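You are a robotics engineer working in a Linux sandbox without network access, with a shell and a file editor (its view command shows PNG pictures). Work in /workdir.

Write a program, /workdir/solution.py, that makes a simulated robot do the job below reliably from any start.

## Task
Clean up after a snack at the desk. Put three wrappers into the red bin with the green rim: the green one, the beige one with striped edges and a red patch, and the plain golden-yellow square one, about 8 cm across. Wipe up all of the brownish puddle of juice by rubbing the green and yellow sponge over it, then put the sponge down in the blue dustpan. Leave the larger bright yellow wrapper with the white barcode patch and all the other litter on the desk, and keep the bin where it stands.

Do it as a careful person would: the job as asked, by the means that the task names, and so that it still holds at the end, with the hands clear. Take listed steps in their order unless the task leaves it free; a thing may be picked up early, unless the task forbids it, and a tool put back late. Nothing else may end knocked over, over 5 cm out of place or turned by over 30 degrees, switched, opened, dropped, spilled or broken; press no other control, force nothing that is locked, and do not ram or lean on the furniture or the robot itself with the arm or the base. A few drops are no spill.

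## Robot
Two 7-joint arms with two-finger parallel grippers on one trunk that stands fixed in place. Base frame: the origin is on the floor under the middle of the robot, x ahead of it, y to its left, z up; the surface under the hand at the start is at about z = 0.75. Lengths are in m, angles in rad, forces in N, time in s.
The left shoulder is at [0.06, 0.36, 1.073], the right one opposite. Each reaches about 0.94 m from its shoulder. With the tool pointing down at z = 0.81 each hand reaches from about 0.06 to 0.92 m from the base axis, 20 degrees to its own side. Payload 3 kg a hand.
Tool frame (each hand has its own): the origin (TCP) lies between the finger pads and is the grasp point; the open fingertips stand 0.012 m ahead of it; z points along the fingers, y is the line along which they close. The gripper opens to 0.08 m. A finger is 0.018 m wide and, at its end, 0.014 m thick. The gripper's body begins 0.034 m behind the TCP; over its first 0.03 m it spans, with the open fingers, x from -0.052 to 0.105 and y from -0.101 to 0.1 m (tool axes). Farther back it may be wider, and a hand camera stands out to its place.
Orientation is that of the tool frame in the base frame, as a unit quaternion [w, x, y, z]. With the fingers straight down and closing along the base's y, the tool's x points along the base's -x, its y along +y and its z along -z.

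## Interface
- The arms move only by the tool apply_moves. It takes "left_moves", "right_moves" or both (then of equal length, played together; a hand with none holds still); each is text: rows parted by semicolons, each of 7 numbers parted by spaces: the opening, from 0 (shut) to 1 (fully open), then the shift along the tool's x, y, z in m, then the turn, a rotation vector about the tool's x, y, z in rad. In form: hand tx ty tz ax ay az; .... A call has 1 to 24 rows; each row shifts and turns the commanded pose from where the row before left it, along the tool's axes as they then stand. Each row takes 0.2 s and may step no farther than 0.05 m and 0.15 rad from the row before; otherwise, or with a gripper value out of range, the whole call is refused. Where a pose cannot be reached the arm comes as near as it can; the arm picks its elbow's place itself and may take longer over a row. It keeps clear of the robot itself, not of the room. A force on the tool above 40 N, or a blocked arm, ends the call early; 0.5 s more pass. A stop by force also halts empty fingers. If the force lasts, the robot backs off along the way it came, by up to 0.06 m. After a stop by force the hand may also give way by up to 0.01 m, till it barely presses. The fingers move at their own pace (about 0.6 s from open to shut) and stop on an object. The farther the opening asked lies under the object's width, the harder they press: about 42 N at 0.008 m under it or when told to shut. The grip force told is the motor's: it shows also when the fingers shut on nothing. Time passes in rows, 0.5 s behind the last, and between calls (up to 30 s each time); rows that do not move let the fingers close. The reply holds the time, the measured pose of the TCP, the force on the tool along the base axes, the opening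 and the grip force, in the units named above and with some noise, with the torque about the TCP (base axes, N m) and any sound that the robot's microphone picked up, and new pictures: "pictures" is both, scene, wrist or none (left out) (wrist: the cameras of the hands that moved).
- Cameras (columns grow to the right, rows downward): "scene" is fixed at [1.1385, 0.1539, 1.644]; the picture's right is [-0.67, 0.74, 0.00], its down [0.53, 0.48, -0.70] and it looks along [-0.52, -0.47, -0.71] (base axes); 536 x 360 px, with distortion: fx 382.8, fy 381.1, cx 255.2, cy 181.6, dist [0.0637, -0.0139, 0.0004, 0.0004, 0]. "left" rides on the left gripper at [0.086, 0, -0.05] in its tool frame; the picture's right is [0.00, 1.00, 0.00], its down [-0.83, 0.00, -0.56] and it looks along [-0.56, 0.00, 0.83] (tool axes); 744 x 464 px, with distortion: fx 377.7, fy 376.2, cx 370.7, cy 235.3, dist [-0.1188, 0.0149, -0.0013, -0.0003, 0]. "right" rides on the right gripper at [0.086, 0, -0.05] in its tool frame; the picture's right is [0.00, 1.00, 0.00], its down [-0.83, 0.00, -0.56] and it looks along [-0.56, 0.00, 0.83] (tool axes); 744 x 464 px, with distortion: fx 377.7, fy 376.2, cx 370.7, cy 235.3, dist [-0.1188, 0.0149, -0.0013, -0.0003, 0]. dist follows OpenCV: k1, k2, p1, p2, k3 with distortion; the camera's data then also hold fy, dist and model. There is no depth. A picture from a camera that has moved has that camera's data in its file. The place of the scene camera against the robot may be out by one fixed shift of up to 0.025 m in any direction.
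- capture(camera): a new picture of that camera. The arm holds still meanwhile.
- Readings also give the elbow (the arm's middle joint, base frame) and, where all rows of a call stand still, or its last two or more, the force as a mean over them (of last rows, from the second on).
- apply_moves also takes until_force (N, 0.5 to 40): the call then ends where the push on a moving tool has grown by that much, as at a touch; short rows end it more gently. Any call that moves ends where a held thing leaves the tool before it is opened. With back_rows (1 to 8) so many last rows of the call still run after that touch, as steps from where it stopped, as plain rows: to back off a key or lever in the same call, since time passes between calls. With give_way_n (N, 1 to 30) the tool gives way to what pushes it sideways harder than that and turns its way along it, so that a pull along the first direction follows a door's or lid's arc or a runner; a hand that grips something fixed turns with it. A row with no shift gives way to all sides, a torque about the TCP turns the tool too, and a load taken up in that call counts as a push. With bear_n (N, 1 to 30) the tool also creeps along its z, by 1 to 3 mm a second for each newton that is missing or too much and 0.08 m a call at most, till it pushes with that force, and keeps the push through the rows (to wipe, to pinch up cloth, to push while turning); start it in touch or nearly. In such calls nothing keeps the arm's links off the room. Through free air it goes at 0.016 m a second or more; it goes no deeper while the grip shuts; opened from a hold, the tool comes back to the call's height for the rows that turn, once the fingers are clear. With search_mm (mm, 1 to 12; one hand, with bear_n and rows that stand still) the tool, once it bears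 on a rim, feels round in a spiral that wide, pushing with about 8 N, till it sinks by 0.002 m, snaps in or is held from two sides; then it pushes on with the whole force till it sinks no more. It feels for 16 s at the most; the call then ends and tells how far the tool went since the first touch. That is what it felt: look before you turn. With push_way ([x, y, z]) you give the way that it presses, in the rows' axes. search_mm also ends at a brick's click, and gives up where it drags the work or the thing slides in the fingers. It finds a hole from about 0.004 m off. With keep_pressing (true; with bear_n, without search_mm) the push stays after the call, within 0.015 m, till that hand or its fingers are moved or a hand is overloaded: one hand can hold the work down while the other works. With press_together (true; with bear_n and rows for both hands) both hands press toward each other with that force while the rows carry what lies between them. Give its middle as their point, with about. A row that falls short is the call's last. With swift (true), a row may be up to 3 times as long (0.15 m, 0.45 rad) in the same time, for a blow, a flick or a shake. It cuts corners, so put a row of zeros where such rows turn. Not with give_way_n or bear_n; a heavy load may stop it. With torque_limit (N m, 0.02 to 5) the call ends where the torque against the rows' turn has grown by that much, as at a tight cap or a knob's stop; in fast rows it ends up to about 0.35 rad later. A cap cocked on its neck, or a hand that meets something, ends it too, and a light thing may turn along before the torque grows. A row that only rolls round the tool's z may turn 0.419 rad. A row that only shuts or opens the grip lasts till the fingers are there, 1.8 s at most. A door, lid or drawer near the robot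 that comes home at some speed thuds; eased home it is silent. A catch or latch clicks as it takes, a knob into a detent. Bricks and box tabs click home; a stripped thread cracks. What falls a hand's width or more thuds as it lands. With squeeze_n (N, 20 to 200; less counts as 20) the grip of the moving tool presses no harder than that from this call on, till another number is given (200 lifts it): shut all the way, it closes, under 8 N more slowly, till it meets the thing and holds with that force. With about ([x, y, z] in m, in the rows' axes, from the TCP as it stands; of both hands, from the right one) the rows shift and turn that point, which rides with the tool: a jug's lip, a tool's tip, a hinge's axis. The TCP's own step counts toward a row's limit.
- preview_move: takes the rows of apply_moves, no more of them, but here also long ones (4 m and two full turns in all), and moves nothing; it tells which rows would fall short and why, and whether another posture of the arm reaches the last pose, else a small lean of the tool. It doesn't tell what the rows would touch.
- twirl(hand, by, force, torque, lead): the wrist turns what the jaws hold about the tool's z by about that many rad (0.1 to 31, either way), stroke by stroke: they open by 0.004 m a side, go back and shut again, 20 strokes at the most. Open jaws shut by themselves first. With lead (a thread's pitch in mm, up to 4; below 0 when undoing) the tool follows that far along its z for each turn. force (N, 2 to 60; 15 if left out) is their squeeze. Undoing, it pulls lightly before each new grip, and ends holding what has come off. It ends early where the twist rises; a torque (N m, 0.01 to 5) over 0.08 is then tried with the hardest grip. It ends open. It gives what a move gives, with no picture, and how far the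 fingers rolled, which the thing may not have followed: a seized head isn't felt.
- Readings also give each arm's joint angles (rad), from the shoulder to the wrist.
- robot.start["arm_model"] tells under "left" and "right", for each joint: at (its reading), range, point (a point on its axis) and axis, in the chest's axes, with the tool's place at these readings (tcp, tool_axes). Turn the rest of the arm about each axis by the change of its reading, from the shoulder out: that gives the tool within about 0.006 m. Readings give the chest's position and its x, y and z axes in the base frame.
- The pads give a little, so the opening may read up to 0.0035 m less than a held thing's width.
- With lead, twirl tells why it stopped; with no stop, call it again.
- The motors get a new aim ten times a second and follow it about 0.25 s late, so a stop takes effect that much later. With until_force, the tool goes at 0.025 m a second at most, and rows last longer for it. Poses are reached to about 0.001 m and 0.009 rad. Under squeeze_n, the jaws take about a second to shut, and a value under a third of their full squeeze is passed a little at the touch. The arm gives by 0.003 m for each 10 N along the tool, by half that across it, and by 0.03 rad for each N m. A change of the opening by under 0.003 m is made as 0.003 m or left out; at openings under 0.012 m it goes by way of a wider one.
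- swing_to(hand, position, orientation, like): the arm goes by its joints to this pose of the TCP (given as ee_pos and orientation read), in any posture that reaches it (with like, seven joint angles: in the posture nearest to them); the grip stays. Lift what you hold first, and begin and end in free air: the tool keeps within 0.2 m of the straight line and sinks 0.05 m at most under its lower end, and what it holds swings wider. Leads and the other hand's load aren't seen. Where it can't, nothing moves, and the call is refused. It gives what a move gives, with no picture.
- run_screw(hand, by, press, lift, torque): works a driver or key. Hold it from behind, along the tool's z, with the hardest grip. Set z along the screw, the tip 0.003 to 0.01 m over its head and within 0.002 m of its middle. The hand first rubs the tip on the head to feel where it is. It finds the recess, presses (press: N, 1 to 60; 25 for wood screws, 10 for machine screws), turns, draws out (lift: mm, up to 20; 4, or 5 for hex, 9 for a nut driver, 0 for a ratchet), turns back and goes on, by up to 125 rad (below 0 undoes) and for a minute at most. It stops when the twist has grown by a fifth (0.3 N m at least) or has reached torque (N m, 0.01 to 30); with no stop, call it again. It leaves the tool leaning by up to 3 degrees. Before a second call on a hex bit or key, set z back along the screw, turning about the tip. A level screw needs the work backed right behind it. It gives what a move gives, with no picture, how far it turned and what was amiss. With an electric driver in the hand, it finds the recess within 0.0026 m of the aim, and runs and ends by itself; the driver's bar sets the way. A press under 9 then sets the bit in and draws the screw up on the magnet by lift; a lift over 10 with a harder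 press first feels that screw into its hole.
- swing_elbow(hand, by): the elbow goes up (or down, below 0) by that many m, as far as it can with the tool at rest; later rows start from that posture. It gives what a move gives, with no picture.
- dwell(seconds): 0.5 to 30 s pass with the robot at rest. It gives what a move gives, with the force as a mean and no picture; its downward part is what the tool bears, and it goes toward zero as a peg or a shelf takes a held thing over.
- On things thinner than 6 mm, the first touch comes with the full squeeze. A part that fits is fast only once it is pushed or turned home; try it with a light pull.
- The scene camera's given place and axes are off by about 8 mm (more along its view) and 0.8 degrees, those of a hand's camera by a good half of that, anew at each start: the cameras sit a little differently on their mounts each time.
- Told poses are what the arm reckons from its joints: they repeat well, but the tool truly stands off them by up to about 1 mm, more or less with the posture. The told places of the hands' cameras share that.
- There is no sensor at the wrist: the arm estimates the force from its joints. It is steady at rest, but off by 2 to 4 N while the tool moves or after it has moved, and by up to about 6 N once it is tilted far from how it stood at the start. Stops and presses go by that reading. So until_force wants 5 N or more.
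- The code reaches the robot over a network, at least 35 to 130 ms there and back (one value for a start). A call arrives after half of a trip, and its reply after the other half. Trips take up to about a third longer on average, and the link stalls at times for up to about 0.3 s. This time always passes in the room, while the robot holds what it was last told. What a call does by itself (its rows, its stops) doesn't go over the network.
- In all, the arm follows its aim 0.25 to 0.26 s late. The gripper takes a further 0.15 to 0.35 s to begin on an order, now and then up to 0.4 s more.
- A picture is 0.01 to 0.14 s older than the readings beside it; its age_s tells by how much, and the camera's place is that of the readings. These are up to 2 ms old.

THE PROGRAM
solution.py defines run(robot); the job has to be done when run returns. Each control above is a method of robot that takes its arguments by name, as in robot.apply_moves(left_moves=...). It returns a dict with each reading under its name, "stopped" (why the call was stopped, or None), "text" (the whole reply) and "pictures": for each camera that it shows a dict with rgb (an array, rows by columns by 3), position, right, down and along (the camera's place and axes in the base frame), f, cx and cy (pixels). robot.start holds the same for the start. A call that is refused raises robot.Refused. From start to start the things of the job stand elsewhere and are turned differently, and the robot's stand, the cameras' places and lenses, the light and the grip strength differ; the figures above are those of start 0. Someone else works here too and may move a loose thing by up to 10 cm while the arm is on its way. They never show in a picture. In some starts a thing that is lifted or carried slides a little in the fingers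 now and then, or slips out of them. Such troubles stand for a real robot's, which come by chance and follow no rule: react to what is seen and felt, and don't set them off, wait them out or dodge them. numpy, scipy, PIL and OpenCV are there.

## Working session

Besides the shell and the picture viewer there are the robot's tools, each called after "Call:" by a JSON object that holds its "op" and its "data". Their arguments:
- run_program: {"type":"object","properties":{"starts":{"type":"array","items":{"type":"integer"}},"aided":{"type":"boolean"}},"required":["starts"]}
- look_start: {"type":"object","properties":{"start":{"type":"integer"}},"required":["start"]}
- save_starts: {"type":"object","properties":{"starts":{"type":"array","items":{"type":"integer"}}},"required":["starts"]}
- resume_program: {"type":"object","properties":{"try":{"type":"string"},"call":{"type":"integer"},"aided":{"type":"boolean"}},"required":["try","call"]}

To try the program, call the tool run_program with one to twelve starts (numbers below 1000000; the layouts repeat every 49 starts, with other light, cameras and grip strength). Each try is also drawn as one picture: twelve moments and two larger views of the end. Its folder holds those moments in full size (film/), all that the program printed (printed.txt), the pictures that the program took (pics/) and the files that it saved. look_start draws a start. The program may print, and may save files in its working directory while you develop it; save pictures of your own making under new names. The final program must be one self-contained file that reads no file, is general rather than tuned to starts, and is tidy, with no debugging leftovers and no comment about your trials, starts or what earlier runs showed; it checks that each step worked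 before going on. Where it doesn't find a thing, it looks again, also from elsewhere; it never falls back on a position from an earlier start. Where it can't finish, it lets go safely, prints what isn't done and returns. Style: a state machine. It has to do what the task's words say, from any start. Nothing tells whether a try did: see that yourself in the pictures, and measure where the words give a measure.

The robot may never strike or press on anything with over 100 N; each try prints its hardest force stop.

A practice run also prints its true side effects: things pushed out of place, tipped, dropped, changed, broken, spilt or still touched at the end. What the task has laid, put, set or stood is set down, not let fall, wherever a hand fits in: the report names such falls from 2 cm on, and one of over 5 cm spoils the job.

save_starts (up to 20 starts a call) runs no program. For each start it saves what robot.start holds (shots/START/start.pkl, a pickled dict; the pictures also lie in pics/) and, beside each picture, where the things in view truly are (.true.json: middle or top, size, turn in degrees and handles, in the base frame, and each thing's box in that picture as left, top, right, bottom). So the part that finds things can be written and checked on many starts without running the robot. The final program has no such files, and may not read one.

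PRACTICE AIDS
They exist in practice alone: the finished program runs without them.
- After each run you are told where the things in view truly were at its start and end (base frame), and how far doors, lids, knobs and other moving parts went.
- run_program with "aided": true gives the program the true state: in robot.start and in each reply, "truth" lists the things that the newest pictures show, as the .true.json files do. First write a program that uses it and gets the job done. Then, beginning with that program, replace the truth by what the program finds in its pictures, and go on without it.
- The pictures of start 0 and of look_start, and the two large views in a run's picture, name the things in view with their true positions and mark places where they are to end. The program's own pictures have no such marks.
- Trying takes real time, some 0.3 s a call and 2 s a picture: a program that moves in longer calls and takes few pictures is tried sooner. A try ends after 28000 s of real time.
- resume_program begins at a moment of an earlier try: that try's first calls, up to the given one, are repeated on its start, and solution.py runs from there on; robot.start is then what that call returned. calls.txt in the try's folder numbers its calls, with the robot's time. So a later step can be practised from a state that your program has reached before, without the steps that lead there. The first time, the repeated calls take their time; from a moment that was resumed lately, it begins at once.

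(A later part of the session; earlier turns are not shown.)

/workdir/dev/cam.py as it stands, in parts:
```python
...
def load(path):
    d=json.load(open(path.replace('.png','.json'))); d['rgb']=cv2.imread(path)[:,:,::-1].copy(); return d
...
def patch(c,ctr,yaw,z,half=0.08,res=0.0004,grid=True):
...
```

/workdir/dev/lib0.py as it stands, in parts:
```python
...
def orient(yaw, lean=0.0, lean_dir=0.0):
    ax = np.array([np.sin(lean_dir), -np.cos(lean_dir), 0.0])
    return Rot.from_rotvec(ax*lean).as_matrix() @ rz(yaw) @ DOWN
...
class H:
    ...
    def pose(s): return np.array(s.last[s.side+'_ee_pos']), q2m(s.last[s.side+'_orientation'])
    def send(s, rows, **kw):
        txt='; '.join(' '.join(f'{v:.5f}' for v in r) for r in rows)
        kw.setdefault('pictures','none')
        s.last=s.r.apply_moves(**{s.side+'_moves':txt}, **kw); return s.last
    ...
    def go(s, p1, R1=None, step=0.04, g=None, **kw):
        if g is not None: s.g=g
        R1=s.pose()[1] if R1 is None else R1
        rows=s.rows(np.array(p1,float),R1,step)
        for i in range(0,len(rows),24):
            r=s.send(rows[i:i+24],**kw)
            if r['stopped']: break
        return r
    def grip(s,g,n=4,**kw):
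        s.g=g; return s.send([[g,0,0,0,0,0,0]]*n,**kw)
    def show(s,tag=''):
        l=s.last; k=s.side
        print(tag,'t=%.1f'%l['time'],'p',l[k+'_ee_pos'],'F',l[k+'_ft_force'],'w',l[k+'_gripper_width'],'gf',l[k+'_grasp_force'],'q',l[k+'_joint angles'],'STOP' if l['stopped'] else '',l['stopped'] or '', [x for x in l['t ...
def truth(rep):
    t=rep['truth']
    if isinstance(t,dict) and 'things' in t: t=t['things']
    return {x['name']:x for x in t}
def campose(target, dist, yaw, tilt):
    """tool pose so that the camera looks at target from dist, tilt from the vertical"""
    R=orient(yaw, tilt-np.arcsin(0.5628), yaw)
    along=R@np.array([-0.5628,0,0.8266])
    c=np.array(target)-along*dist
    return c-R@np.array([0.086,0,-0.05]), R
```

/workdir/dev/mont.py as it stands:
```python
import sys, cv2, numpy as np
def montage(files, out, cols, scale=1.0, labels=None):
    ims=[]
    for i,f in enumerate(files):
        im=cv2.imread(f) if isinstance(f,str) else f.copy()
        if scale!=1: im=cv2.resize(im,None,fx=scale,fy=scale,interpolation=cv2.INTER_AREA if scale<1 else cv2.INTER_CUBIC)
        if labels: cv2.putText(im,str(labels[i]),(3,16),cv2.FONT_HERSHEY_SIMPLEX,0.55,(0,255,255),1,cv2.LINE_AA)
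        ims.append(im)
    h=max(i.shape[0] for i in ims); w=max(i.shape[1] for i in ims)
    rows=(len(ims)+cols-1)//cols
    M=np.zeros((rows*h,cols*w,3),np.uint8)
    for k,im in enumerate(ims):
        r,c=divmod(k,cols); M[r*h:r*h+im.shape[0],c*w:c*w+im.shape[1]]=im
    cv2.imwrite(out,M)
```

Call:
{"op": "run_program", "data": {"starts": [1], "aided": true}}

```text
start 1: the program ran to its end; ended at 100 s after 48 calls; force stops 0; side effects: sponge was laid on the spill, not wiped over it; picture: runs/006_start1/film.png
truly, at the start (base frame, m): toffee wrapper middle [0.271, -0.08, 0.757], turned 16.0 degrees; red bin middle [0.68, -0.25, 0.849], turned -90.0 degrees; pea snack wrapper middle [0.482, -0.065, 0.755], turned 86.0 degrees; cake wrapper middle [0.659, 0.016, 0.754], turned 88.0 degrees; sponge middle [0.509, -0.197, 0.766]; desk dustpan middle [0.84, -0.544, 0.778], turned -114.0 degrees; green bin ring middle [0.68, -0.25, 0.938], turned -90.0 degrees; wafer wrapper middle [0.42, -0.393, 0.756], turned -39.0 degrees
truly, at the end (base frame, m): toffee wrapper middle [0.67, -0.248, 0.774]; red bin middle [0.68, -0.25, 0.849], turned -90.0 degrees; pea snack wrapper middle [0.675, -0.279, 0.758]; cake wrapper middle [0.678, -0.245, 0.761]; sponge middle [0.509, -0.197, 0.766], turned 107.0 degrees; desk dustpan middle [0.84, -0.544, 0.778], turned -114.0 degrees; green bin ring middle [0.68, -0.25, 0.938], turned -90.0 degrees; pink star cap middle [0.928, -0.084, 0.994], turned -90.0 degrees; cupcake lid middle [0.927, -0.084, 0.87], turned -90.0 degrees; cupcake bottle middle [0.928, -0.084, 0.835], turned -90.0 degrees; wafer wrapper middle [0.42, -0.393, 0.756], turned -39.0 degrees
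 far along as the tool got []
up t=76.8 p [0.2703, -0.0801, 0.7623] F [-0.4, -0.8, 1.7] w 0.08 gf 0.1 q [-0.998, -0.583, 2.236, 2.679, 1.415, 0.456, 1.22]   []
grip 0.8 t=79.3 p [0.2702, -0.0801, 0.7623] F [-0.6, -0.6, 1.4] w 0.062 gf 0.1 q [-0.998, -0.583, 2.236, 2.679, 1.414, 0.456, 1.222]   []
{'name': 'toffee wrapper', 'centre': [0.271, -0.081, 0.757], 'corners': [[0.318, -0.11, 0.756], [0.29, -0.033, 0.754], [0.227, -0.051, 0.754], [0.248, -0.122, 0.756]], 'top_z': 0.767}
grip 0.6 t=80.9 p [0.2702, -0.0801, 0.7623] F [-0.5, -0.5, 1.3] w 0.047 gf 0.1 q [-0.998, -0.583, 2.236, 2.679, 1.414, 0.456, 1.222]   []
{'name': 'toffee wrapper', 'centre': [0.268, -0.082, 0.762], 'corners': [[0.313, -0.111, 0.759], [0.282, -0.035, 0.754], [0.228, -0.052, 0.753], [0.251, -0.12, 0.756]], 'top_z': 0.775}
grip 0.3 t=83.9 p [0.2702, -0.0801, 0.7623] F [-0.5, -0.6, 1.3] w 0.0222 gf 0.1 q [-0.998, -0.583, 2.236, 2.679, 1.414, 0.456, 1.222]   []
{'name': 'toffee wrapper', 'centre': [0.271, -0.08, 0.766], 'corners': [[0.309, -0.108, 0.755], [0.28, -0.038, 0.753], [0.241, -0.046, 0.771], [0.275, -0.121, 0.762]], 'top_z': 0.782}
grip 0.0 t=86.9 p [0.2702, -0.0801, 0.7623] F [-0.4, -0.5, 1.3] w 0.0018 gf 18.9 q [-0.998, -0.583, 2.236, 2.679, 1.414, 0.456, 1.222]   []
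{'name': 'toffee wrapper', 'centre': [0.274, -0.079, 0.768], 'corners': [[0.302, -0.105, 0.755], [0.269, -0.038, 0.776], [0.249, -0.045, 0.755], [0.269, -0.111, 0.753]], 'top_z': 0.786}
lift t=88.5 p [0.2712, -0.0799, 0.8504] F [-1.0, -0.1, -0.2] w 0.0016 gf 18.5 q [-0.41, -0.44, 1.552, 2.808, 0.953, 0.552, 1.555]   []
{'name': 'toffee wrapper', 'centre': [0.275, -0.079, 0.856], 'corners': [[0.302, -0.106, 0.843], [0.275, -0.039, 0.865], [0.254, -0.042, 0.843], [0.268, -0.109, 0.84]], 'top_z': 0.873}
high t=90.1 p [0.2707, -0.0798, 1.0491] F [-1.0, -2.1, -0.3] w 0.0016 gf 18.4 q [-0.016, -0.906, 0.852, 2.655, 0.665, 1.265, 1.655]   []
overbin t=93.6 p [0.6695, -0.2492, 1.0508] F [-0.6, -0.8, -0.2] w 0.0015 gf 18.0 q [-0.428, 0.284, 0.667, 1.819, -0.194, 1.101, 0.307]   []
inbin t=95.5 p [0.6697, -0.2494, 0.9401] F [0.4, -1.8, 0.2] w 0.0015 gf 18.6 q [-0.367, 0.429, 0.59, 1.923, -0.304, 0.876, 0.377]   []
open t=98.7 p [0.67, -0.25, 0.9389] F [-0.4, -1.1, -0.1] w 0.08 gf 0.1 q [-0.363, 0.435, 0.586, 1.916, -0.305, 0.887, 0.379]   []
{'name': 'toffee wrapper', 'centre': [0.67, -0.248, 0.774], 'corners': [[0.702, -0.275, 0.767], [0.71, -0.214, 0.768], [0.631, -0.221, 0.766], [0.631, -0.279, 0.768]], 'top_z': 0.788}
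```

```bash
cd /workdir; cut -c1-260 runs/006_start1/printed.txt | head -56; python3 - <<'EOF'
import sys,glob; sys.path.insert(0,'dev')
from mont import *
f=sorted(glob.glob('runs/006_start1/pics/*right.png'))[2:]
print(len(f))
montage(f,'view/a.png',6,0.42,[x[-13:-10] for x in f])
EOF
```

```text
pea snack wrapper [ 0.482 -0.065  0.755] 86.0
above t=10.7 p [0.4823, -0.064, 0.8513] F [-0.3, -0.6, 0.4] w 0.08 gf 0.1 q [0.298, 0.3, 0.298, 2.344, -0.178, 0.517, -0.766]   []
[ 0.482 -0.065  0.755]
near t=11.7 p [0.4809, -0.0648, 0.7798] F [-0.9, -1.1, 1.5] w 0.08 gf 0.0 q [0.354, 0.48, 0.22, 2.313, -0.283, 0.374, -0.681]   []
touch t=13.6 p [0.4823, -0.0655, 0.7625] F [-1.2, -0.1, 1.9] w 0.08 gf 0.0 q [0.358, 0.529, 0.208, 2.297, -0.295, 0.342, -0.684] STOP stopped in row 7 (right hand): the force on the tool changed by as much as was asked; the commanded pose now lies on the row's
up t=14.4 p [0.4818, -0.0646, 0.7625] F [-0.7, 0.1, 1.4] w 0.08 gf 0.1 q [0.374, 0.527, 0.195, 2.3, -0.309, 0.332, -0.668]   []
grip 0.8 t=17.5 p [0.4817, -0.0643, 0.7626] F [-1.1, 0.1, 1.3] w 0.063 gf 0.0 q [0.374, 0.525, 0.195, 2.3, -0.309, 0.332, -0.668]   []
{'name': 'pea snack wrapper', 'centre': [0.479, -0.065, 0.755], 'corners': [[0.515, -0.033, 0.751], [0.448, -0.02, 0.754], [0.448, -0.106, 0.756], [0.512, -0.111, 0.755]], 'top_z': 0.762}
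grip 0.6 t=19.3 p [0.4817, -0.0643, 0.7626] F [-1.0, 0.1, 1.4] w 0.0481 gf 0.0 q [0.374, 0.525, 0.195, 2.3, -0.309, 0.332, -0.668]   []
{'name': 'pea snack wrapper', 'centre': [0.478, -0.064, 0.763], 'corners': [[0.512, -0.034, 0.757], [0.447, -0.023, 0.756], [0.454, -0.106, 0.76], [0.507, -0.109, 0.76]], 'top_z': 0.778}
grip 0.3 t=21.5 p [0.4817, -0.0643, 0.7626] F [-0.9, 0.1, 1.4] w 0.0232 gf 0.0 q [0.374, 0.525, 0.195, 2.3, -0.309, 0.332, -0.668]   []
{'name': 'pea snack wrapper', 'centre': [0.48, -0.063, 0.767], 'corners': [[0.507, -0.034, 0.754], [0.452, -0.024, 0.764], [0.469, -0.104, 0.758], [0.497, -0.107, 0.755]], 'top_z': 0.783}
grip 0.0 t=23.9 p [0.4817, -0.0643, 0.7627] F [-1.0, 0.0, 1.4] w 0.0016 gf 19.2 q [0.374, 0.525, 0.195, 2.3, -0.309, 0.332, -0.668]   []
{'name': 'pea snack wrapper', 'centre': [0.477, -0.064, 0.768], 'corners': [[0.495, -0.032, 0.753], [0.448, -0.035, 0.778], [0.472, -0.1, 0.758], [0.489, -0.104, 0.751]], 'top_z': 0.786}
lift t=25.5 p [0.4825, -0.0655, 0.8502] F [-1.2, -1.6, -0.4] w 0.0016 gf 19.1 q [0.284, 0.302, 0.307, 2.346, -0.187, 0.515, -0.761]   []
{'name': 'pea snack wrapper', 'centre': [0.478, -0.065, 0.856], 'corners': [[0.495, -0.033, 0.839], [0.449, -0.036, 0.865], [0.475, -0.102, 0.845], [0.491, -0.105, 0.837]], 'top_z': 0.874}
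high t=27.1 p [0.4823, -0.0654, 1.0501] F [0.3, -0.8, 0.7] w 0.0016 gf 18.7 q [0.239, -0.08, 0.365, 2.213, 0.031, 1.004, -0.916]   []
overbin t=30.2 p [0.6699, -0.2504, 1.0487] F [-1.8, -1.5, -0.4] w 0.0015 gf 18.9 q [0.059, 0.236, 0.129, 1.82, -0.035, 1.089, 0.199]   []
inbin t=32.0 p [0.6691, -0.2492, 0.9409] F [-1.1, -1.0, 1.3] w 0.0015 gf 18.7 q [0.07, 0.363, 0.119, 1.93, -0.054, 0.853, 0.223]   []
open t=34.8 p [0.6691, -0.2494, 0.9406] F [-1.1, -1.3, 1.0] w 0.0795 gf 0.0 q [0.07, 0.363, 0.119, 1.93, -0.054, 0.853, 0.223]   []
{'name': 'pea snack wrapper', 'centre': [0.67, -0.265, 0.762], 'corners': [[0.703, -0.299, 0.757], [0.713, -0.232, 0.759], [0.627, -0.237, 0.761], [0.626, -0.299, 0.762]], 'top_z': 0.77}
cake wrapper [0.659 0.016 0.754] 88.0
above t=40.9 p [0.6588, 0.0165, 0.849] F [-0.1, -1.5, 0.5] w 0.0795 gf 0.1 q [0.286, 0.789, 0.339, 1.527, -0.302, 0.883, -0.803]   []
[0.659 0.016 0.754]
near t=42.1 p [0.6589, 0.0158, 0.78] F [-1.4, -0.4, 0.0] w 0.0795 gf 0.1 q [0.314, 0.911, 0.302, 1.497, -0.344, 0.784, -0.789]   []
touch t=44.0 p [0.66, 0.0159, 0.7643] F [-0.7, -0.4, 1.9] w 0.0795 gf 0.1 q [0.319, 0.948, 0.293, 1.477, -0.347, 0.77, -0.787] STOP stopped in row 7 (right hand): the force on the tool changed by as much as was asked; the commanded pose now lies on the row's l
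up t=44.8 p [0.6583, 0.0161, 0.7645] F [-0.9, -0.4, 1.3] w 0.0796 gf 0.0 q [0.318, 0.939, 0.293, 1.494, -0.351, 0.754, -0.784]   []
grip 0.8 t=47.3 p [0.6584, 0.016, 0.7644] F [-1.1, 0.0, 2.5] w 0.0636 gf 0.4 q [0.316, 0.941, 0.297, 1.494, -0.349, 0.752, -0.785]   []
{'name': 'cake wrapper', 'centre': [0.659, 0.017, 0.763], 'corners': [[0.695, -0.048, 0.757], [0.697, 0.08, 0.752], [0.623, 0.082, 0.752], [0.62, -0.047, 0.755]], 'top_z': 0.78}
grip 0.6 t=50.0 p [0.6583, 0.0155, 0.7637] F [-2.0, -0.5, 0.2] w 0.0456 gf 0.1 q [0.316, 0.941, 0.295, 1.494, -0.347, 0.752, -0.787]   []
{'name': 'cake wrapper', 'centre': [0.661, 0.017, 0.766], 'corners': [[0.688, -0.048, 0.753], [0.688, 0.08, 0.751], [0.633, 0.081, 0.752], [0.63, -0.048, 0.753]], 'top_z': 0.787}
grip 0.3 t=52.4 p [0.6583, 0.0155, 0.7637] F [-2.1, -0.6, 0.1] w 0.0227 gf 0.0 q [0.316, 0.941, 0.295, 1.494, -0.347, 0.752, -0.787]   []
{'name': 'cake wrapper', 'centre': [0.661, 0.017, 0.768], 'corners': [[0.675, -0.048, 0.751], [0.676, 0.08, 0.75], [0.641, 0.08, 0.75], [0.64, -0.048, 0.752]], 'top_z': 0.789}
grip 0.0 t=55.1 p [0.6583, 0.0155, 0.7638] F [-2.0, -0.4, 0.2] w 0.0016 gf 19.0 q [0.314, 0.941, 0.297, 1.494, -0.347, 0.754, -0.787]   []
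{'name': 'cake wrapper', 'centre': [0.658, 0.017, 0.771], 'corners': [[0.668, 0.08, 0.755], [0.647, 0.079, 0.75], [0.648, -0.047, 0.751], [0.662, -0.047, 0.779]], 'top_z': 0.792}
lift t=56.9 p [0.6587, 0.0163, 0.85] F [-0.7, -0.9, 1.3] w 0.0016 gf 18.7 q [0.288, 0.785, 0.339, 1.529, -0.305, 0.881, -0.808]   []
{'name': 'cake wrapper', 'centre': [0.659, 0.018, 0.856], 'corners': [[0.665, -0.045, 0.865], [0.668, 0.08, 0.839], [0.649, 0.08, 0.833], [0.651, -0.046, 0.835]], 'top_z': 0.878}
high t=58.6 p [0.6581, 0.016, 1.0503] F [-1.0, 0.0, 0.2] w 0.0016 gf 18.9 q [0.265, 0.552, 0.398, 1.382, -0.222, 1.25, -0.859]   []
overbin t=61.8 p [0.6702, -0.2503, 1.0491] F [0.5, -0.3, 0.1] w 0.0016 gf 19.2 q [0.075, 0.232, 0.11, 1.824, -0.023, 1.08, 0.195]   []
inbin t=63.6 p [0.6696, -0.2496, 0.9395] F [-0.3, -1.0, 2.3] w 0.0016 gf 19.5 q [0.084, 0.367, 0.101, 1.929, -0.045, 0.852, 0.211]   []
open t=66.0 p [0.6695, -0.2497, 0.9394] F [-0.2, -0.9, 2.0] w 0.08 gf 0.0 q [0.084, 0.365, 0.101, 1.93, -0.045, 0.853, 0.211]   []
{'name': 'cake wrapper', 'centre': [0.678, -0.245, 0.763], 'corners': [[0.742, -0.286, 0.761], [0.742, -0.204, 0.758], [0.613, -0.202, 0.758], [0.614, -0.29, 0.766]], 'top_z': 0.772}
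toffee wrapper [ 0.271 -0.08   0.757] -74.0
above t=71.7 p [0.2718, -0.0794, 0.8507] F [-1.2, 0.1, 1.9] w 0.08 gf 0.0 q [0.147, -0.094, 0.833, 2.873, 0.218, 0.34, 2.063]   []
[ 0.271 -0.08   0.757]
near t=74.1 p [0.2705, -0.0802, 0.7793] F [-1.1, -0.5, 2.0] w 0.08 gf 0.1 q [-0.937, -0.522, 2.162, 2.712, 1.326, 0.435, 1.283]   []
touch t=76.0 p [0.2719, -0.0791, 0.7624] F [-0.5, -0.8, 1.5] w 0.08 gf 0.2 q [-1.002, -0.586, 2.236, 2.674, 1.41, 0.457, 1.223] STOP stopped in row 7 (right hand): the force on the tool changed by as much as was asked; the commanded pose now lies on the row's 
up t=76.8 p [0.2703, -0.0801, 0.7623] F [-0.4, -0.8, 1.7] w 0.08 gf 0.1 q [-0.998, -0.583, 2.236, 2.679, 1.415, 0.456, 1.22]   []
grip 0.8 t=79.3 p [0.2702, -0.0801, 0.7623] F [-0.6, -0.6, 1.4] w 0.062 gf 0.1 q [-0.998, -0.583, 2.236, 2.679, 1.414, 0.456, 1.222]   []
{'name': 'toffee wrapper', 'centre': [0.271, -0.081, 0.757], 'corners': [[0.318, -0.11, 0.756], [0.29, -0.033, 0.754], [0.227, -0.051, 0.754], [0.248, -0.122, 0.756]], 'top_z': 0.767}
grip 0.6 t=80.9 p [0.2702, -0.0801, 0.7623] F [-0.5, -0.5, 1.3] w 0.047 gf 0.1 q [-0.998, -0.583, 2.236, 2.679, 1.414, 0.456, 1.222]   []
{'name': 'toffee wrapper', 'centre': [0.268, -0.082, 0.762], 'corners': [[0.313, -0.111, 0.759], [0.282, -0.035, 0.754], [0.228, -0.052, 0.753], [0.251, -0.12, 0.756]], 'top_z': 0.775}
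grip 0.3 t=83.9 p [0.2702, -0.0801, 0.7623] F [-0.5, -0.6, 1.3] w 0.0222 gf 0.1 q [-0.998, -0.583, 2.236, 2.679, 1.414, 0.456, 1.222]   []
{'name': 'toffee wrapper', 'centre': [0.271, -0.08, 0.766], 'corners': [[0.309, -0.108, 0.755], [0.28, -0.038, 0.753], [0.241, -0.046, 0.771], [0.275, -0.121, 0.762]], 'top_z': 0.782}
grip 0.0 t=86.9 p [0.2702, -0.0801, 0.7623] F [-0.4, -0.5, 1.3] w 0.0018 gf 18.9 q [-0.998, -0.583, 2.236, 2.679, 1.414, 0.456, 1.222]   []
{'name': 'toffee wrapper', 'centre': [0.274, -0.079, 0.768], 'corners': [[0.302, -0.105, 0.755], [0.269, -0.038, 0.776], [0.249, -0.045, 0.755], [0.269, -0.111, 0.753]], 'top_z': 0.786}
33
```

View /workdir/view/a.png

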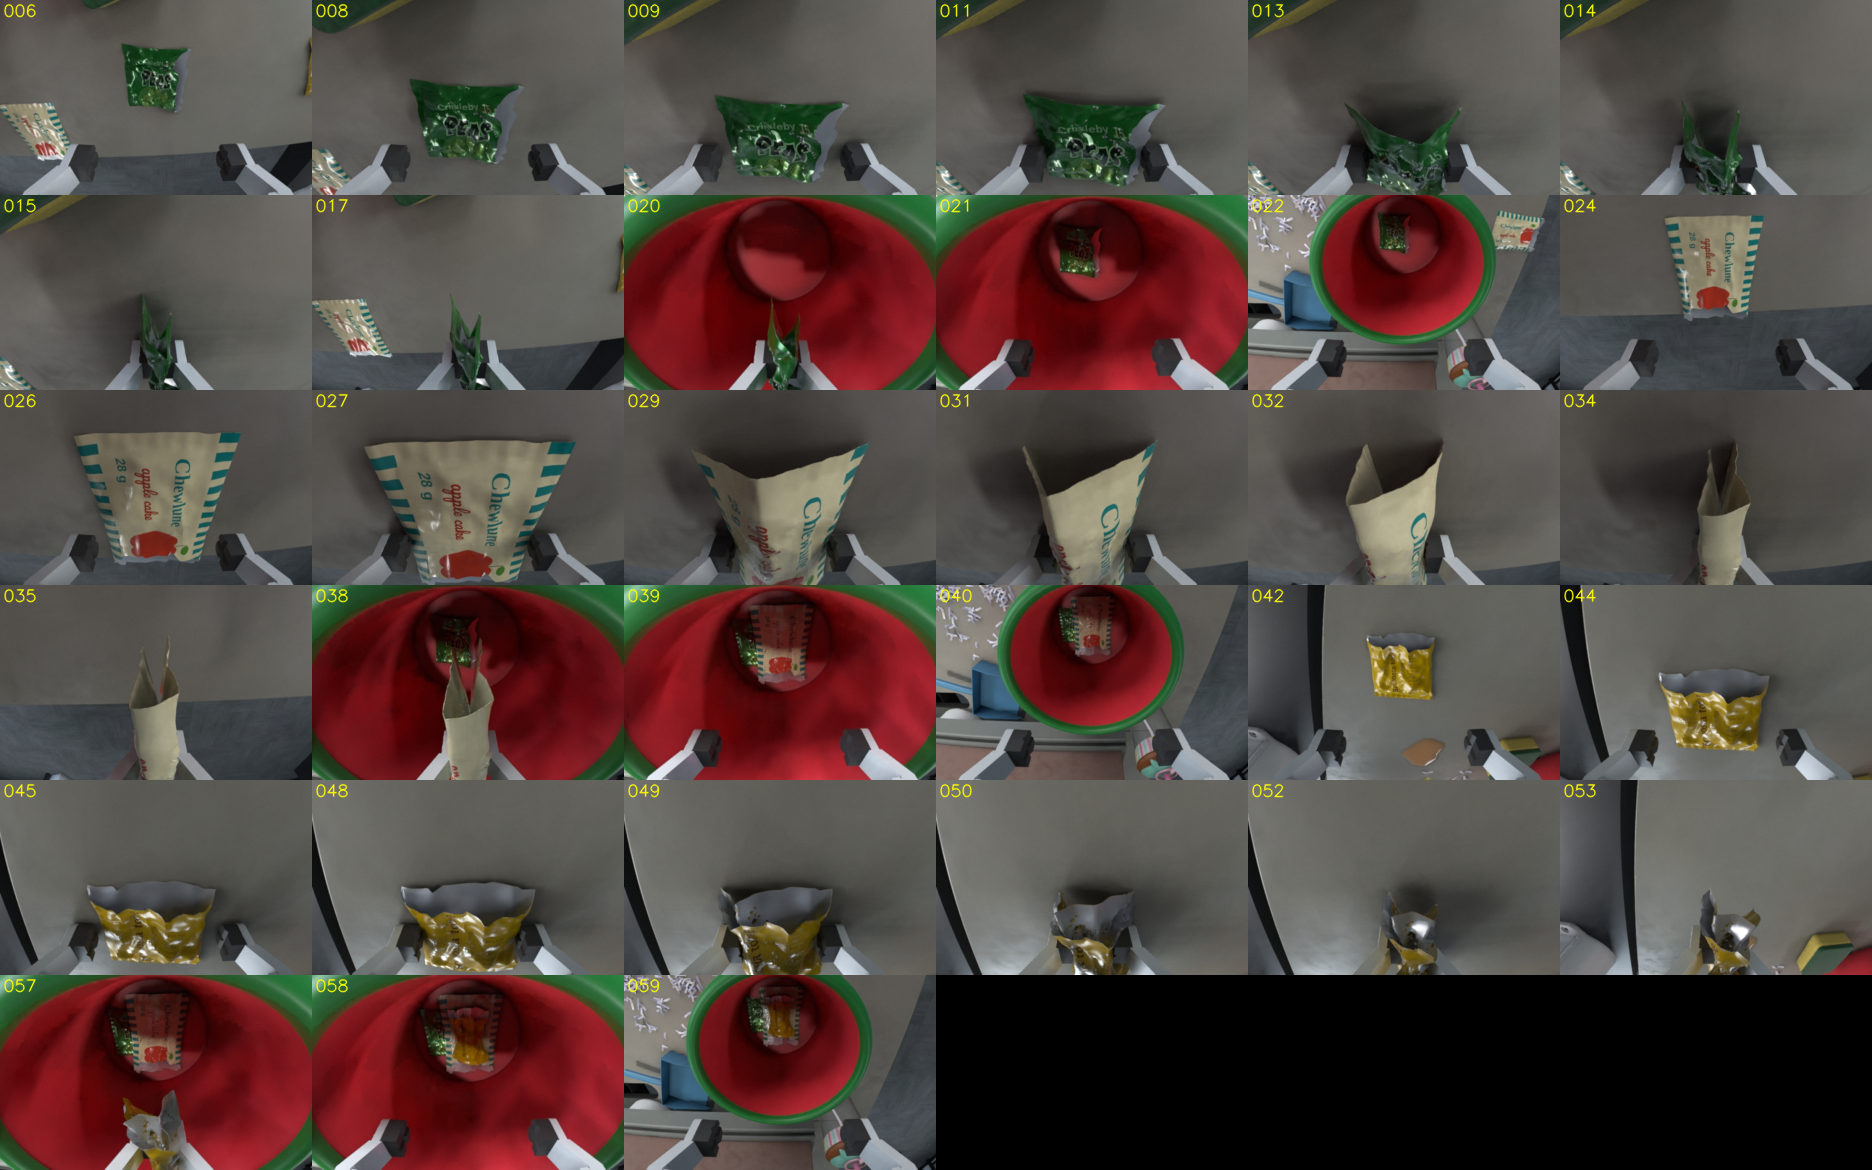

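```bash
cd /workdir; cat > dev/e3.py <<'EOF'
def backproj(c,uv,z):
    K=np.array([[c['f'],0,c['cx']],[0,c['fy'],c['cy']],[0,0,1]])
    n=cv2.undistortPoints(np.array(uv,float).reshape(-1,1,2),K,np.array(c['dist'],float)).reshape(-1,2)
    d=n[:,:1]*c['right']+n[:,1:]*c['down']+c['along']
    return c['position']+d*((z-c['position'][2])/d[:,2:])
def run(robot):
    T=truth(robot.start)
    h=H(robot,'right'); l=H(robot,'left')
    l.go([0.35,0.35,1.2]); h.last=l.last
    h.grip(0,6,squeeze_n=20); h.show('empty'); h.grip(1,4,squeeze_n=200)
    p,R=campose([0.5,-0.22,0.75],0.55,0,0.15); r=h.go(p,R); r=robot.capture(camera='right'); T.update(truth(r))
    print(list(T))
    c=r['pictures']['right']; hsv=cv2.cvtColor(c['rgb'],cv2.COLOR_RGB2HSV)
    m=((hsv[...,0]>9)&(hsv[...,0]<18)&(hsv[...,1]>100)).astype(np.uint8); m=cv2.morphologyEx(m,cv2.MORPH_OPEN,np.ones((5,5)))
    n,lab,st,ce=cv2.connectedComponentsWithStats(m); k=1+np.argmax(st[1:,4])
    P=backproj(c,[ce[k]],0.75)[0]; print('puddle',P)
    S=T['sponge']; c=np.array(S['centre']); C=np.array(S['corners'])
    e=max([C[1]-C[0],C[2]-C[1]],key=lambda v:np.linalg.norm(v[:2])); yaw=(np.arctan2(e[1],e[0])+np.pi/2)%np.pi-np.pi/2
    R=orient(yaw); print(yaw)
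    h.go([c[0],c[1],1.05],R,g=1.0); h.go([c[0],c[1],0.82],R,pictures='wrist'); h.go([c[0],c[1],0.774],R,step=0.01,pictures='wrist'); h.show('at')
    for g in (0.75,0.65,0.55):
        r=h.grip(g,3,pictures='wrist'); h.show('grip %.2f'%g); print(truth(r).get('sponge'))
    r=h.go([c[0],c[1],0.86],R,step=0.02,pictures='both'); h.show('lift');  print(truth(r).get('sponge'))
    R=orient(0)
    h.go([P[0]+0.01,P[1],0.86],R,pictures='wrist')
    h.go([P[0],P[1]+0.08,0.79],R,pictures='wrist'); h.show('pre')
    h.go([P[0],P[1]+0.08,0.76],R,step=0.004,until_force=5,pictures='wrist'); h.show('touch')
    r=h.send([[h.g,0,0,0,0,0,0]]*6,bear_n=6); h.show('bear'); print(r['text'])
    r=h.send([[h.g,0,-0.01,0,0,0,0]]*11,bear_n=6,pictures='both'); h.show('wipe1'); print(r['text']); print(truth(r).get('sponge'))
    p,_=h.pose(); h.go([p[0],p[1],0.86],R); h.go([P[0]+0.03,P[1],0.9],R,pictures='both')
    h.go([P[0],P[1],0.79],R); h.go([P[0],P[1],0.76],R,step=0.004,until_force=5,pictures='wrist'); h.show('touch')
    for k in range(3):
        rows=[[h.g,0,0.01,0,0,0,0]]*3+[[h.g,0,-0.01,0,0,0,0]]*6+[[h.g,0,0.01,0,0,0,0]]*3
        r=h.send(rows*2,bear_n=6,pictures='wrist'); h.show('wipe'); print(truth(r).get('sponge'))
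        p,_=h.pose(); h.go([p[0],p[1],0.86],R); h.go([P[0]+0.03,P[1],0.9],R,pictures='both')
        if k<2: h.go([P[0],P[1],0.79],R); h.go([P[0],P[1],0.76],R,step=0.004,until_force=5); h.show('touch')
    D=T['desk dustpan']; dy=np.radians(D['yaw']); G=np.array(D['centre'])-0.045*np.array([np.cos(dy),np.sin(dy),0])
    yaw=(dy+np.pi)%np.pi-np.pi/2
    R=orient(yaw,0.2,-0.25)
    h.go([0.45,-0.5,1.0]); h.go([G[0],G[1],0.9],R,pictures='wrist'); h.show('overpan')
    h.go([G[0],G[1],0.81],R); h.go([G[0],G[1],0.76],R,step=0.004,until_force=5,pictures='wrist'); h.show('touch')
    h.grip(0.95,4); p,_=h.pose(); h.go(p+[-0.02,0,0.12],R,pictures='both')
EOF
cat dev/lib0.py dev/e3.py > solution.py
```

```text
(no output)
```

Call:
{"op": "run_program", "data": {"starts": [11], "aided": true}}

```text
start 11: the program ran to its end; ended at 82 s after 40 calls; force stops 0; side effects: none; picture: runs/007_start11/film.png
truly, at the start (base frame, m): toffee wrapper middle [0.308, 0.033, 0.757], turned 12.0 degrees; red bin middle [0.68, -0.25, 0.849], turned -90.0 degrees; pea snack wrapper middle [0.548, -0.045, 0.755], turned 129.0 degrees; cake wrapper middle [0.736, -0.013, 0.754], turned 149.0 degrees; sponge middle [0.497, -0.18, 0.766]; desk dustpan middle [0.707, -0.507, 0.778], turned -86.0 degrees; green bin ring middle [0.68, -0.25, 0.938], turned -90.0 degrees
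truly, at the end (base frame, m): toffee wrapper middle [0.308, 0.033, 0.757], turned 12.0 degrees; red bin middle [0.694, -0.244, 0.849], turned -89.0 degrees; pea snack wrapper middle [0.548, -0.045, 0.755], turned 129.0 degrees; cake wrapper middle [0.736, -0.013, 0.754], turned 149.0 degrees; sponge middle [0.707, -0.461, 0.769]; desk dustpan middle [0.707, -0.507, 0.778], turned -86.0 degrees; green bin ring middle [0.694, -0.244, 0.938], turned -89.0 degrees; wafer wrapper middle [0.42, -0.393, 0.756], turned -39.0 degrees; dented plastic cup middle [0.655, -0.816, 0.789], turned -90.0 degrees
[1.0, 0.0, 0.0], [0.0, 1.0, -0.0002], [0.0, 0.0002, 1.0]]
{'name': 'sponge', 'centre': [0.346, -0.262, 0.766], 'corners': [[0.39, -0.293, 0.779], [0.39, -0.232, 0.754], [0.302, -0.232, 0.754], [0.303, -0.293, 0.779]], 'top_z': 0.783}
touch t=38.9 p [0.3468, -0.2351, 0.7729] F [-0.1, -1.0, 1.6] w 0.0452 gf 5.3 q [0.297, 0.216, 0.007, 2.93, -0.379, -0.007, 0.684] STOP stopped in row 7 (right hand): the force on the tool changed by as much as was asked; the commanded pose now lies on the row's line, as far along as the tool got []
wipe t=44.3 p [0.3466, -0.2349, 0.7701] F [0.9, -1.3, 3.9] w 0.0452 gf 6.2 q [0.33, 0.229, -0.017, 2.929, -0.354, -0.017, 0.67]   []
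{'name': 'sponge', 'centre': [0.347, -0.235, 0.766], 'corners': [[0.391, -0.266, 0.754], [0.39, -0.204, 0.779], [0.303, -0.204, 0.779], [0.303, -0.266, 0.753]], 'top_z': 0.783}
touch t=49.7 p [0.3472, -0.2342, 0.7713] F [1.7, 0.1, 3.9] w 0.0456 gf 5.9 q [0.278, 0.225, 0.012, 2.923, -0.431, -0.009, 0.717] STOP stopped in row 7 (right hand): the force on the tool changed by as much as was asked; the commanded pose now lies on the row's line, as far along as the tool got []
wipe t=55.0 p [0.3469, -0.235, 0.7693] F [1.7, -1.8, 6.0] w 0.0452 gf 5.9 q [0.312, 0.232, -0.016, 2.923, -0.407, -0.016, 0.703]   []
{'name': 'sponge', 'centre': [0.347, -0.235, 0.766], 'corners': [[0.391, -0.266, 0.754], [0.39, -0.204, 0.779], [0.304, -0.205, 0.779], [0.303, -0.266, 0.753]], 'top_z': 0.783}
touch t=60.4 p [0.3464, -0.235, 0.7722] F [0.6, -0.7, 1.5] w 0.0456 gf 5.8 q [0.272, 0.222, 0.01, 2.923, -0.469, -0.002, 0.754] STOP stopped in row 7 (right hand): the force on the tool changed by as much as was asked; the commanded pose now lies on the row's line, as far along as the tool got []
wipe t=65.8 p [0.3464, -0.2353, 0.7693] F [0.4, -1.7, 5.2] w 0.0452 gf 5.5 q [0.312, 0.234, -0.023, 2.922, -0.445, -0.014, 0.74]   []
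{'name': 'sponge', 'centre': [0.347, -0.236, 0.766], 'corners': [[0.391, -0.266, 0.754], [0.39, -0.205, 0.779], [0.303, -0.205, 0.779], [0.303, -0.266, 0.753]], 'top_z': 0.783}
overpan t=73.5 p [0.7034, -0.4639, 0.8999] F [1.3, 0.0, -0.4] w 0.0452 gf 6.2 q [-0.173, 0.447, 0.016, 1.984, -0.049, 0.51, -0.188]   []
touch t=77.8 p [0.7053, -0.462, 0.774] F [1.4, -0.6, 3.2] w 0.0452 gf 6.3 q [-0.164, 0.717, 0.005, 1.923, -0.058, 0.304, -0.175] STOP stopped in row 12 (right hand): the force on the tool changed by as much as was asked; the commanded pose now lies on the row's line, as far along as the tool got []
```

```bash
cd /workdir; grep -v '^left\|^chest\|elbow\|orientation\|joint angles' runs/007_start11/printed.txt | cut -c1-200 | head -40; python3 - <<'EOF'
import sys,glob; sys.path.insert(0,'dev')
from mont import *
f=sorted(glob.glob('runs/007_start11/pics/*right.png'))[1:]
print(len(f))
montage(f,'view/a.png',6,0.42,[x[-13:-10] for x in f])
EOF
```

```text
empty t=6.9 p [0.4585, -0.4507, 1.2095] F [0.7, -0.4, -1.1] w 0.0 gf 0.0 q [-0.147, -0.476, -0.061, 2.196, -0.028, 1.422, -0.195]   []
['toffee wrapper', 'red bin', 'pea snack wrapper', 'cake wrapper', 'sponge', 'desk dustpan', 'green bin ring']
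puddle [ 0.34615069 -0.23487542  0.75      ]
-1.5707963267948966
at t=17.4 p [0.4975, -0.1801, 0.7739] F [0.9, -0.4, 1.0] w 0.08 gf 0.1 q [0.3, 0.417, 0.07, 2.456, -0.106, 0.271, 2.039]   []
grip 0.75 t=18.9 p [0.4975, -0.1799, 0.7739] F [1.8, -0.8, 1.6] w 0.0608 gf 1.8 q [0.298, 0.417, 0.072, 2.456, -0.11, 0.271, 2.033]   []
{'name': 'sponge', 'centre': [0.497, -0.18, 0.766], 'corners': [[0.528, -0.224, 0.779], [0.527, -0.135, 0.779], [0.467, -0.136, 0.779], [0.468, -0.225, 0.779]], 'top_z': 0.782}
grip 0.65 t=20.1 p [0.4975, -0.1799, 0.7741] F [1.8, -0.9, 2.0] w 0.052 gf 4.5 q [0.298, 0.417, 0.072, 2.456, -0.11, 0.271, 2.033] STOP stopped in row 3 (right hand): the held thing left the tool; the
{'name': 'sponge', 'centre': [0.497, -0.18, 0.766], 'corners': [[0.528, -0.224, 0.753], [0.527, -0.136, 0.753], [0.467, -0.136, 0.753], [0.467, -0.225, 0.753]], 'top_z': 0.782}
grip 0.55 t=21.2 p [0.4977, -0.1799, 0.7742] F [1.0, -0.4, 3.7] w 0.0372 gf 9.0 q [0.298, 0.417, 0.073, 2.456, -0.108, 0.271, 2.032] STOP stopped in row 3 (right hand): the held thing left the tool; t
{'name': 'sponge', 'centre': [0.497, -0.18, 0.767], 'corners': [[0.529, -0.222, 0.754], [0.528, -0.137, 0.754], [0.466, -0.137, 0.754], [0.467, -0.223, 0.754]], 'top_z': 0.783}
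lift t=22.7 p [0.4967, -0.1803, 0.8604] F [1.0, 0.6, 0.1] w 0.0464 gf 5.9 q [0.407, 0.169, -0.016, 2.492, 0.005, 0.482, 1.957]   []
{'name': 'sponge', 'centre': [0.497, -0.181, 0.852], 'corners': [[0.527, -0.224, 0.839], [0.528, -0.137, 0.838], [0.466, -0.137, 0.839], [0.466, -0.224, 0.839]], 'top_z': 0.868}
pre t=27.3 p [0.3461, -0.1556, 0.7886] F [1.0, 0.3, 0.9] w 0.0464 gf 5.5 q [0.552, 0.187, 0.044, 2.841, -0.113, 0.119, 0.7]   []
touch t=29.2 p [0.3464, -0.1547, 0.7724] F [2.4, -0.5, 3.7] w 0.0456 gf 5.8 q [0.543, 0.257, 0.047, 2.826, -0.108, 0.061, 0.696] STOP stopped in row 7 (right hand): the force on the tool changed by as
bear t=31.0 p [0.3465, -0.1551, 0.7715] F [1.5, 0.2, 5.0] w 0.0456 gf 5.7 q [0.543, 0.26, 0.045, 2.826, -0.108, 0.058, 0.696]   []
time: 31.0
right_ee_pos: [0.3465, -0.1551, 0.7715]
right_ft_force: [1.5, 0.2, 5.0]
right_mean force: [1.81, -0.04, 4.78]
right_wrist_torque: [-0.15, 0.05, 0.29]
right_gripper_width: 0.0456
right_grasp_force: 5.7
right joints allow a turn about the tool's z of: [2.269, -5.236]
wipe1 t=33.8 p [0.3458, -0.2637, 0.7699] F [1.4, 0.8, 6.5] w 0.0456 gf 5.8 q [0.269, 0.216, -0.005, 2.965, -0.201, -0.04, 0.463]   []
time: 33.8
right_ee_pos: [0.3458, -0.2637, 0.7699]
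right_ft_force: [1.4, 0.8, 6.5]
right_wrist_torque: [0.08, 0.07, 0.19]
right_gripper_width: 0.0456
right_grasp_force: 5.8
right joints allow a turn about the tool's z of: [2.618, -4.887]
{'name': 'sponge', 'centre': [0.346, -0.262, 0.766], 'corners': [[0.39, -0.293, 0.779], [0.39, -0.232, 0.754], [0.302, -0.232, 0.754], [0.303, -0.293, 0.779]], 'top_z': 0.783}
touch t=38.9 p [0.3468, -0.2351, 0.7729] F [-0.1, -1.0, 1.6] w 0.0452 gf 5.3 q [0.297, 0.216, 0.007, 2.93, -0.379, -0.007, 0.684] STOP stopped in row 7 (right hand): the force on the tool changed by a
wipe t=44.3 p [0.3466, -0.2349, 0.7701] F [0.9, -1.3, 3.9] w 0.0452 gf 6.2 q [0.33, 0.229, -0.017, 2.929, -0.354, -0.017, 0.67]   []
{'name': 'sponge', 'centre': [0.347, -0.235, 0.766], 'corners': [[0.391, -0.266, 0.754], [0.39, -0.204, 0.779], [0.303, -0.204, 0.779], [0.303, -0.266, 0.753]], 'top_z': 0.783}
touch t=49.7 p [0.3472, -0.2342, 0.7713] F [1.7, 0.1, 3.9] w 0.0456 gf 5.9 q [0.278, 0.225, 0.012, 2.923, -0.431, -0.009, 0.717] STOP stopped in row 7 (right hand): the force on the tool changed by as
wipe t=55.0 p [0.3469, -0.235, 0.7693] F [1.7, -1.8, 6.0] w 0.0452 gf 5.9 q [0.312, 0.232, -0.016, 2.923, -0.407, -0.016, 0.703]   []
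{'name': 'sponge', 'centre': [0.347, -0.235, 0.766], 'corners': [[0.391, -0.266, 0.754], [0.39, -0.204, 0.779], [0.304, -0.205, 0.779], [0.303, -0.266, 0.753]], 'top_z': 0.783}
touch t=60.4 p [0.3464, -0.235, 0.7722] F [0.6, -0.7, 1.5] w 0.0456 gf 5.8 q [0.272, 0.222, 0.01, 2.923, -0.469, -0.002, 0.754] STOP stopped in row 7 (right hand): the force on the tool changed by as 
22
```

View /workdir/view/a.png

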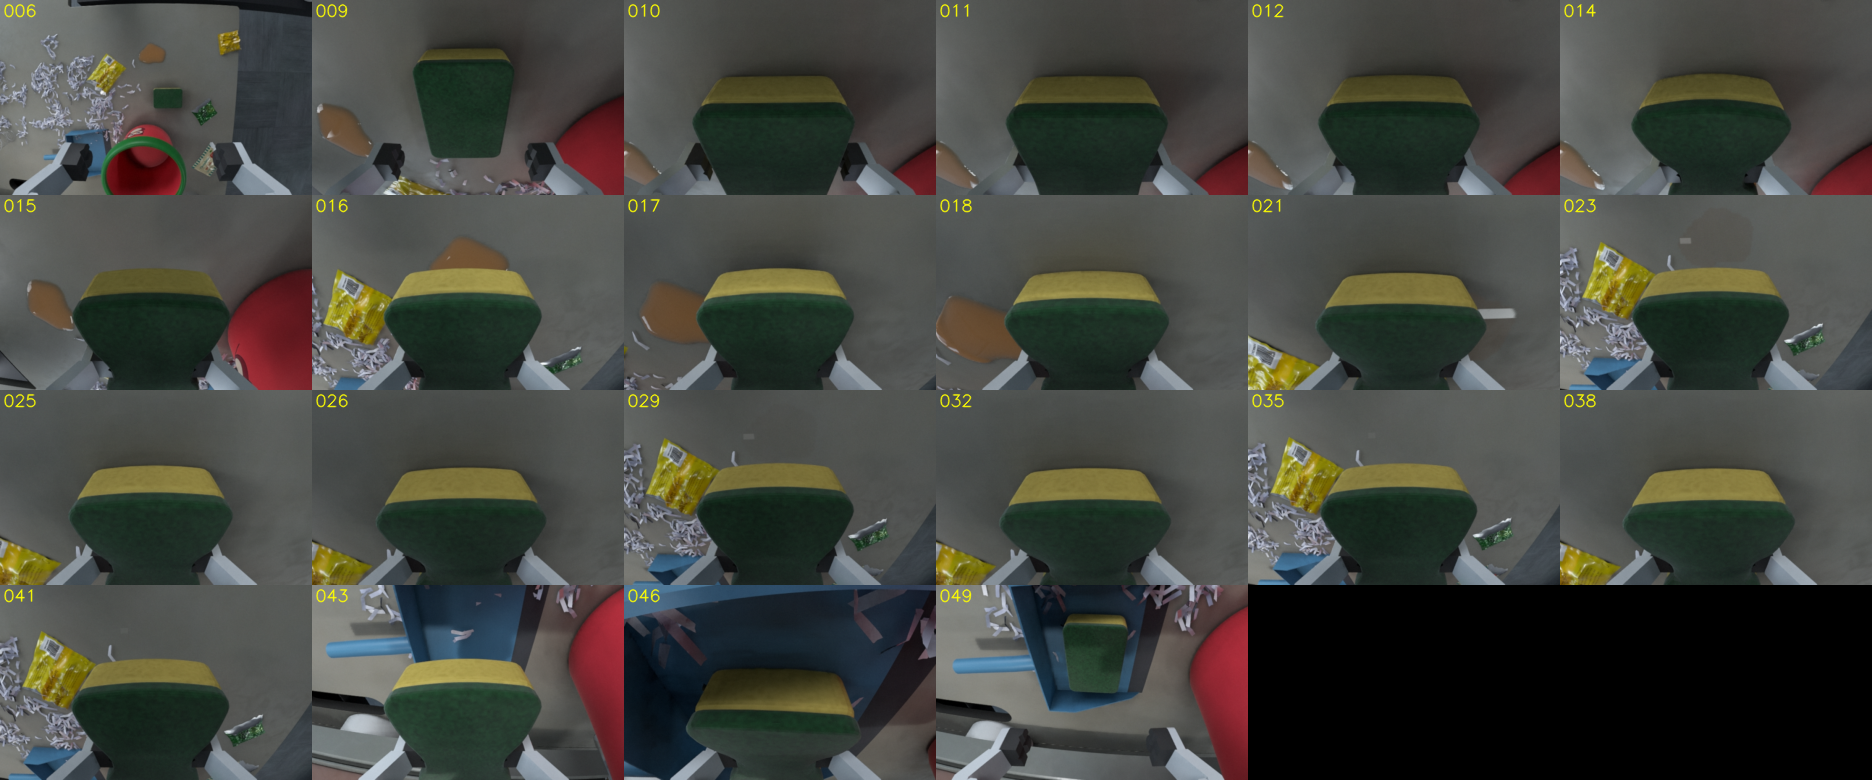

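```bash
cd /workdir; python3 - <<'EOF'
import sys; sys.path.insert(0,'dev')
from mont import *; from cam import *
P='runs/007_start11/pics/%03d_right.png'
ims=[patch(load(P%k),[0.346,-0.235],0,0.75,0.08,0.0005,grid=False) for k in (6,16,23,29,35,41)]
def enh(im):
    f=cv2.GaussianBlur(im.astype(np.float32),(0,0),2); med=np.median(f[:, :120].reshape(-1,3),0)
    return np.clip((f-med)*8+128,0,255).astype(np.uint8)
montage(ims+[enh(i) for i in ims],'view/a.png',6)
EOF
```

```text
(no output)
```

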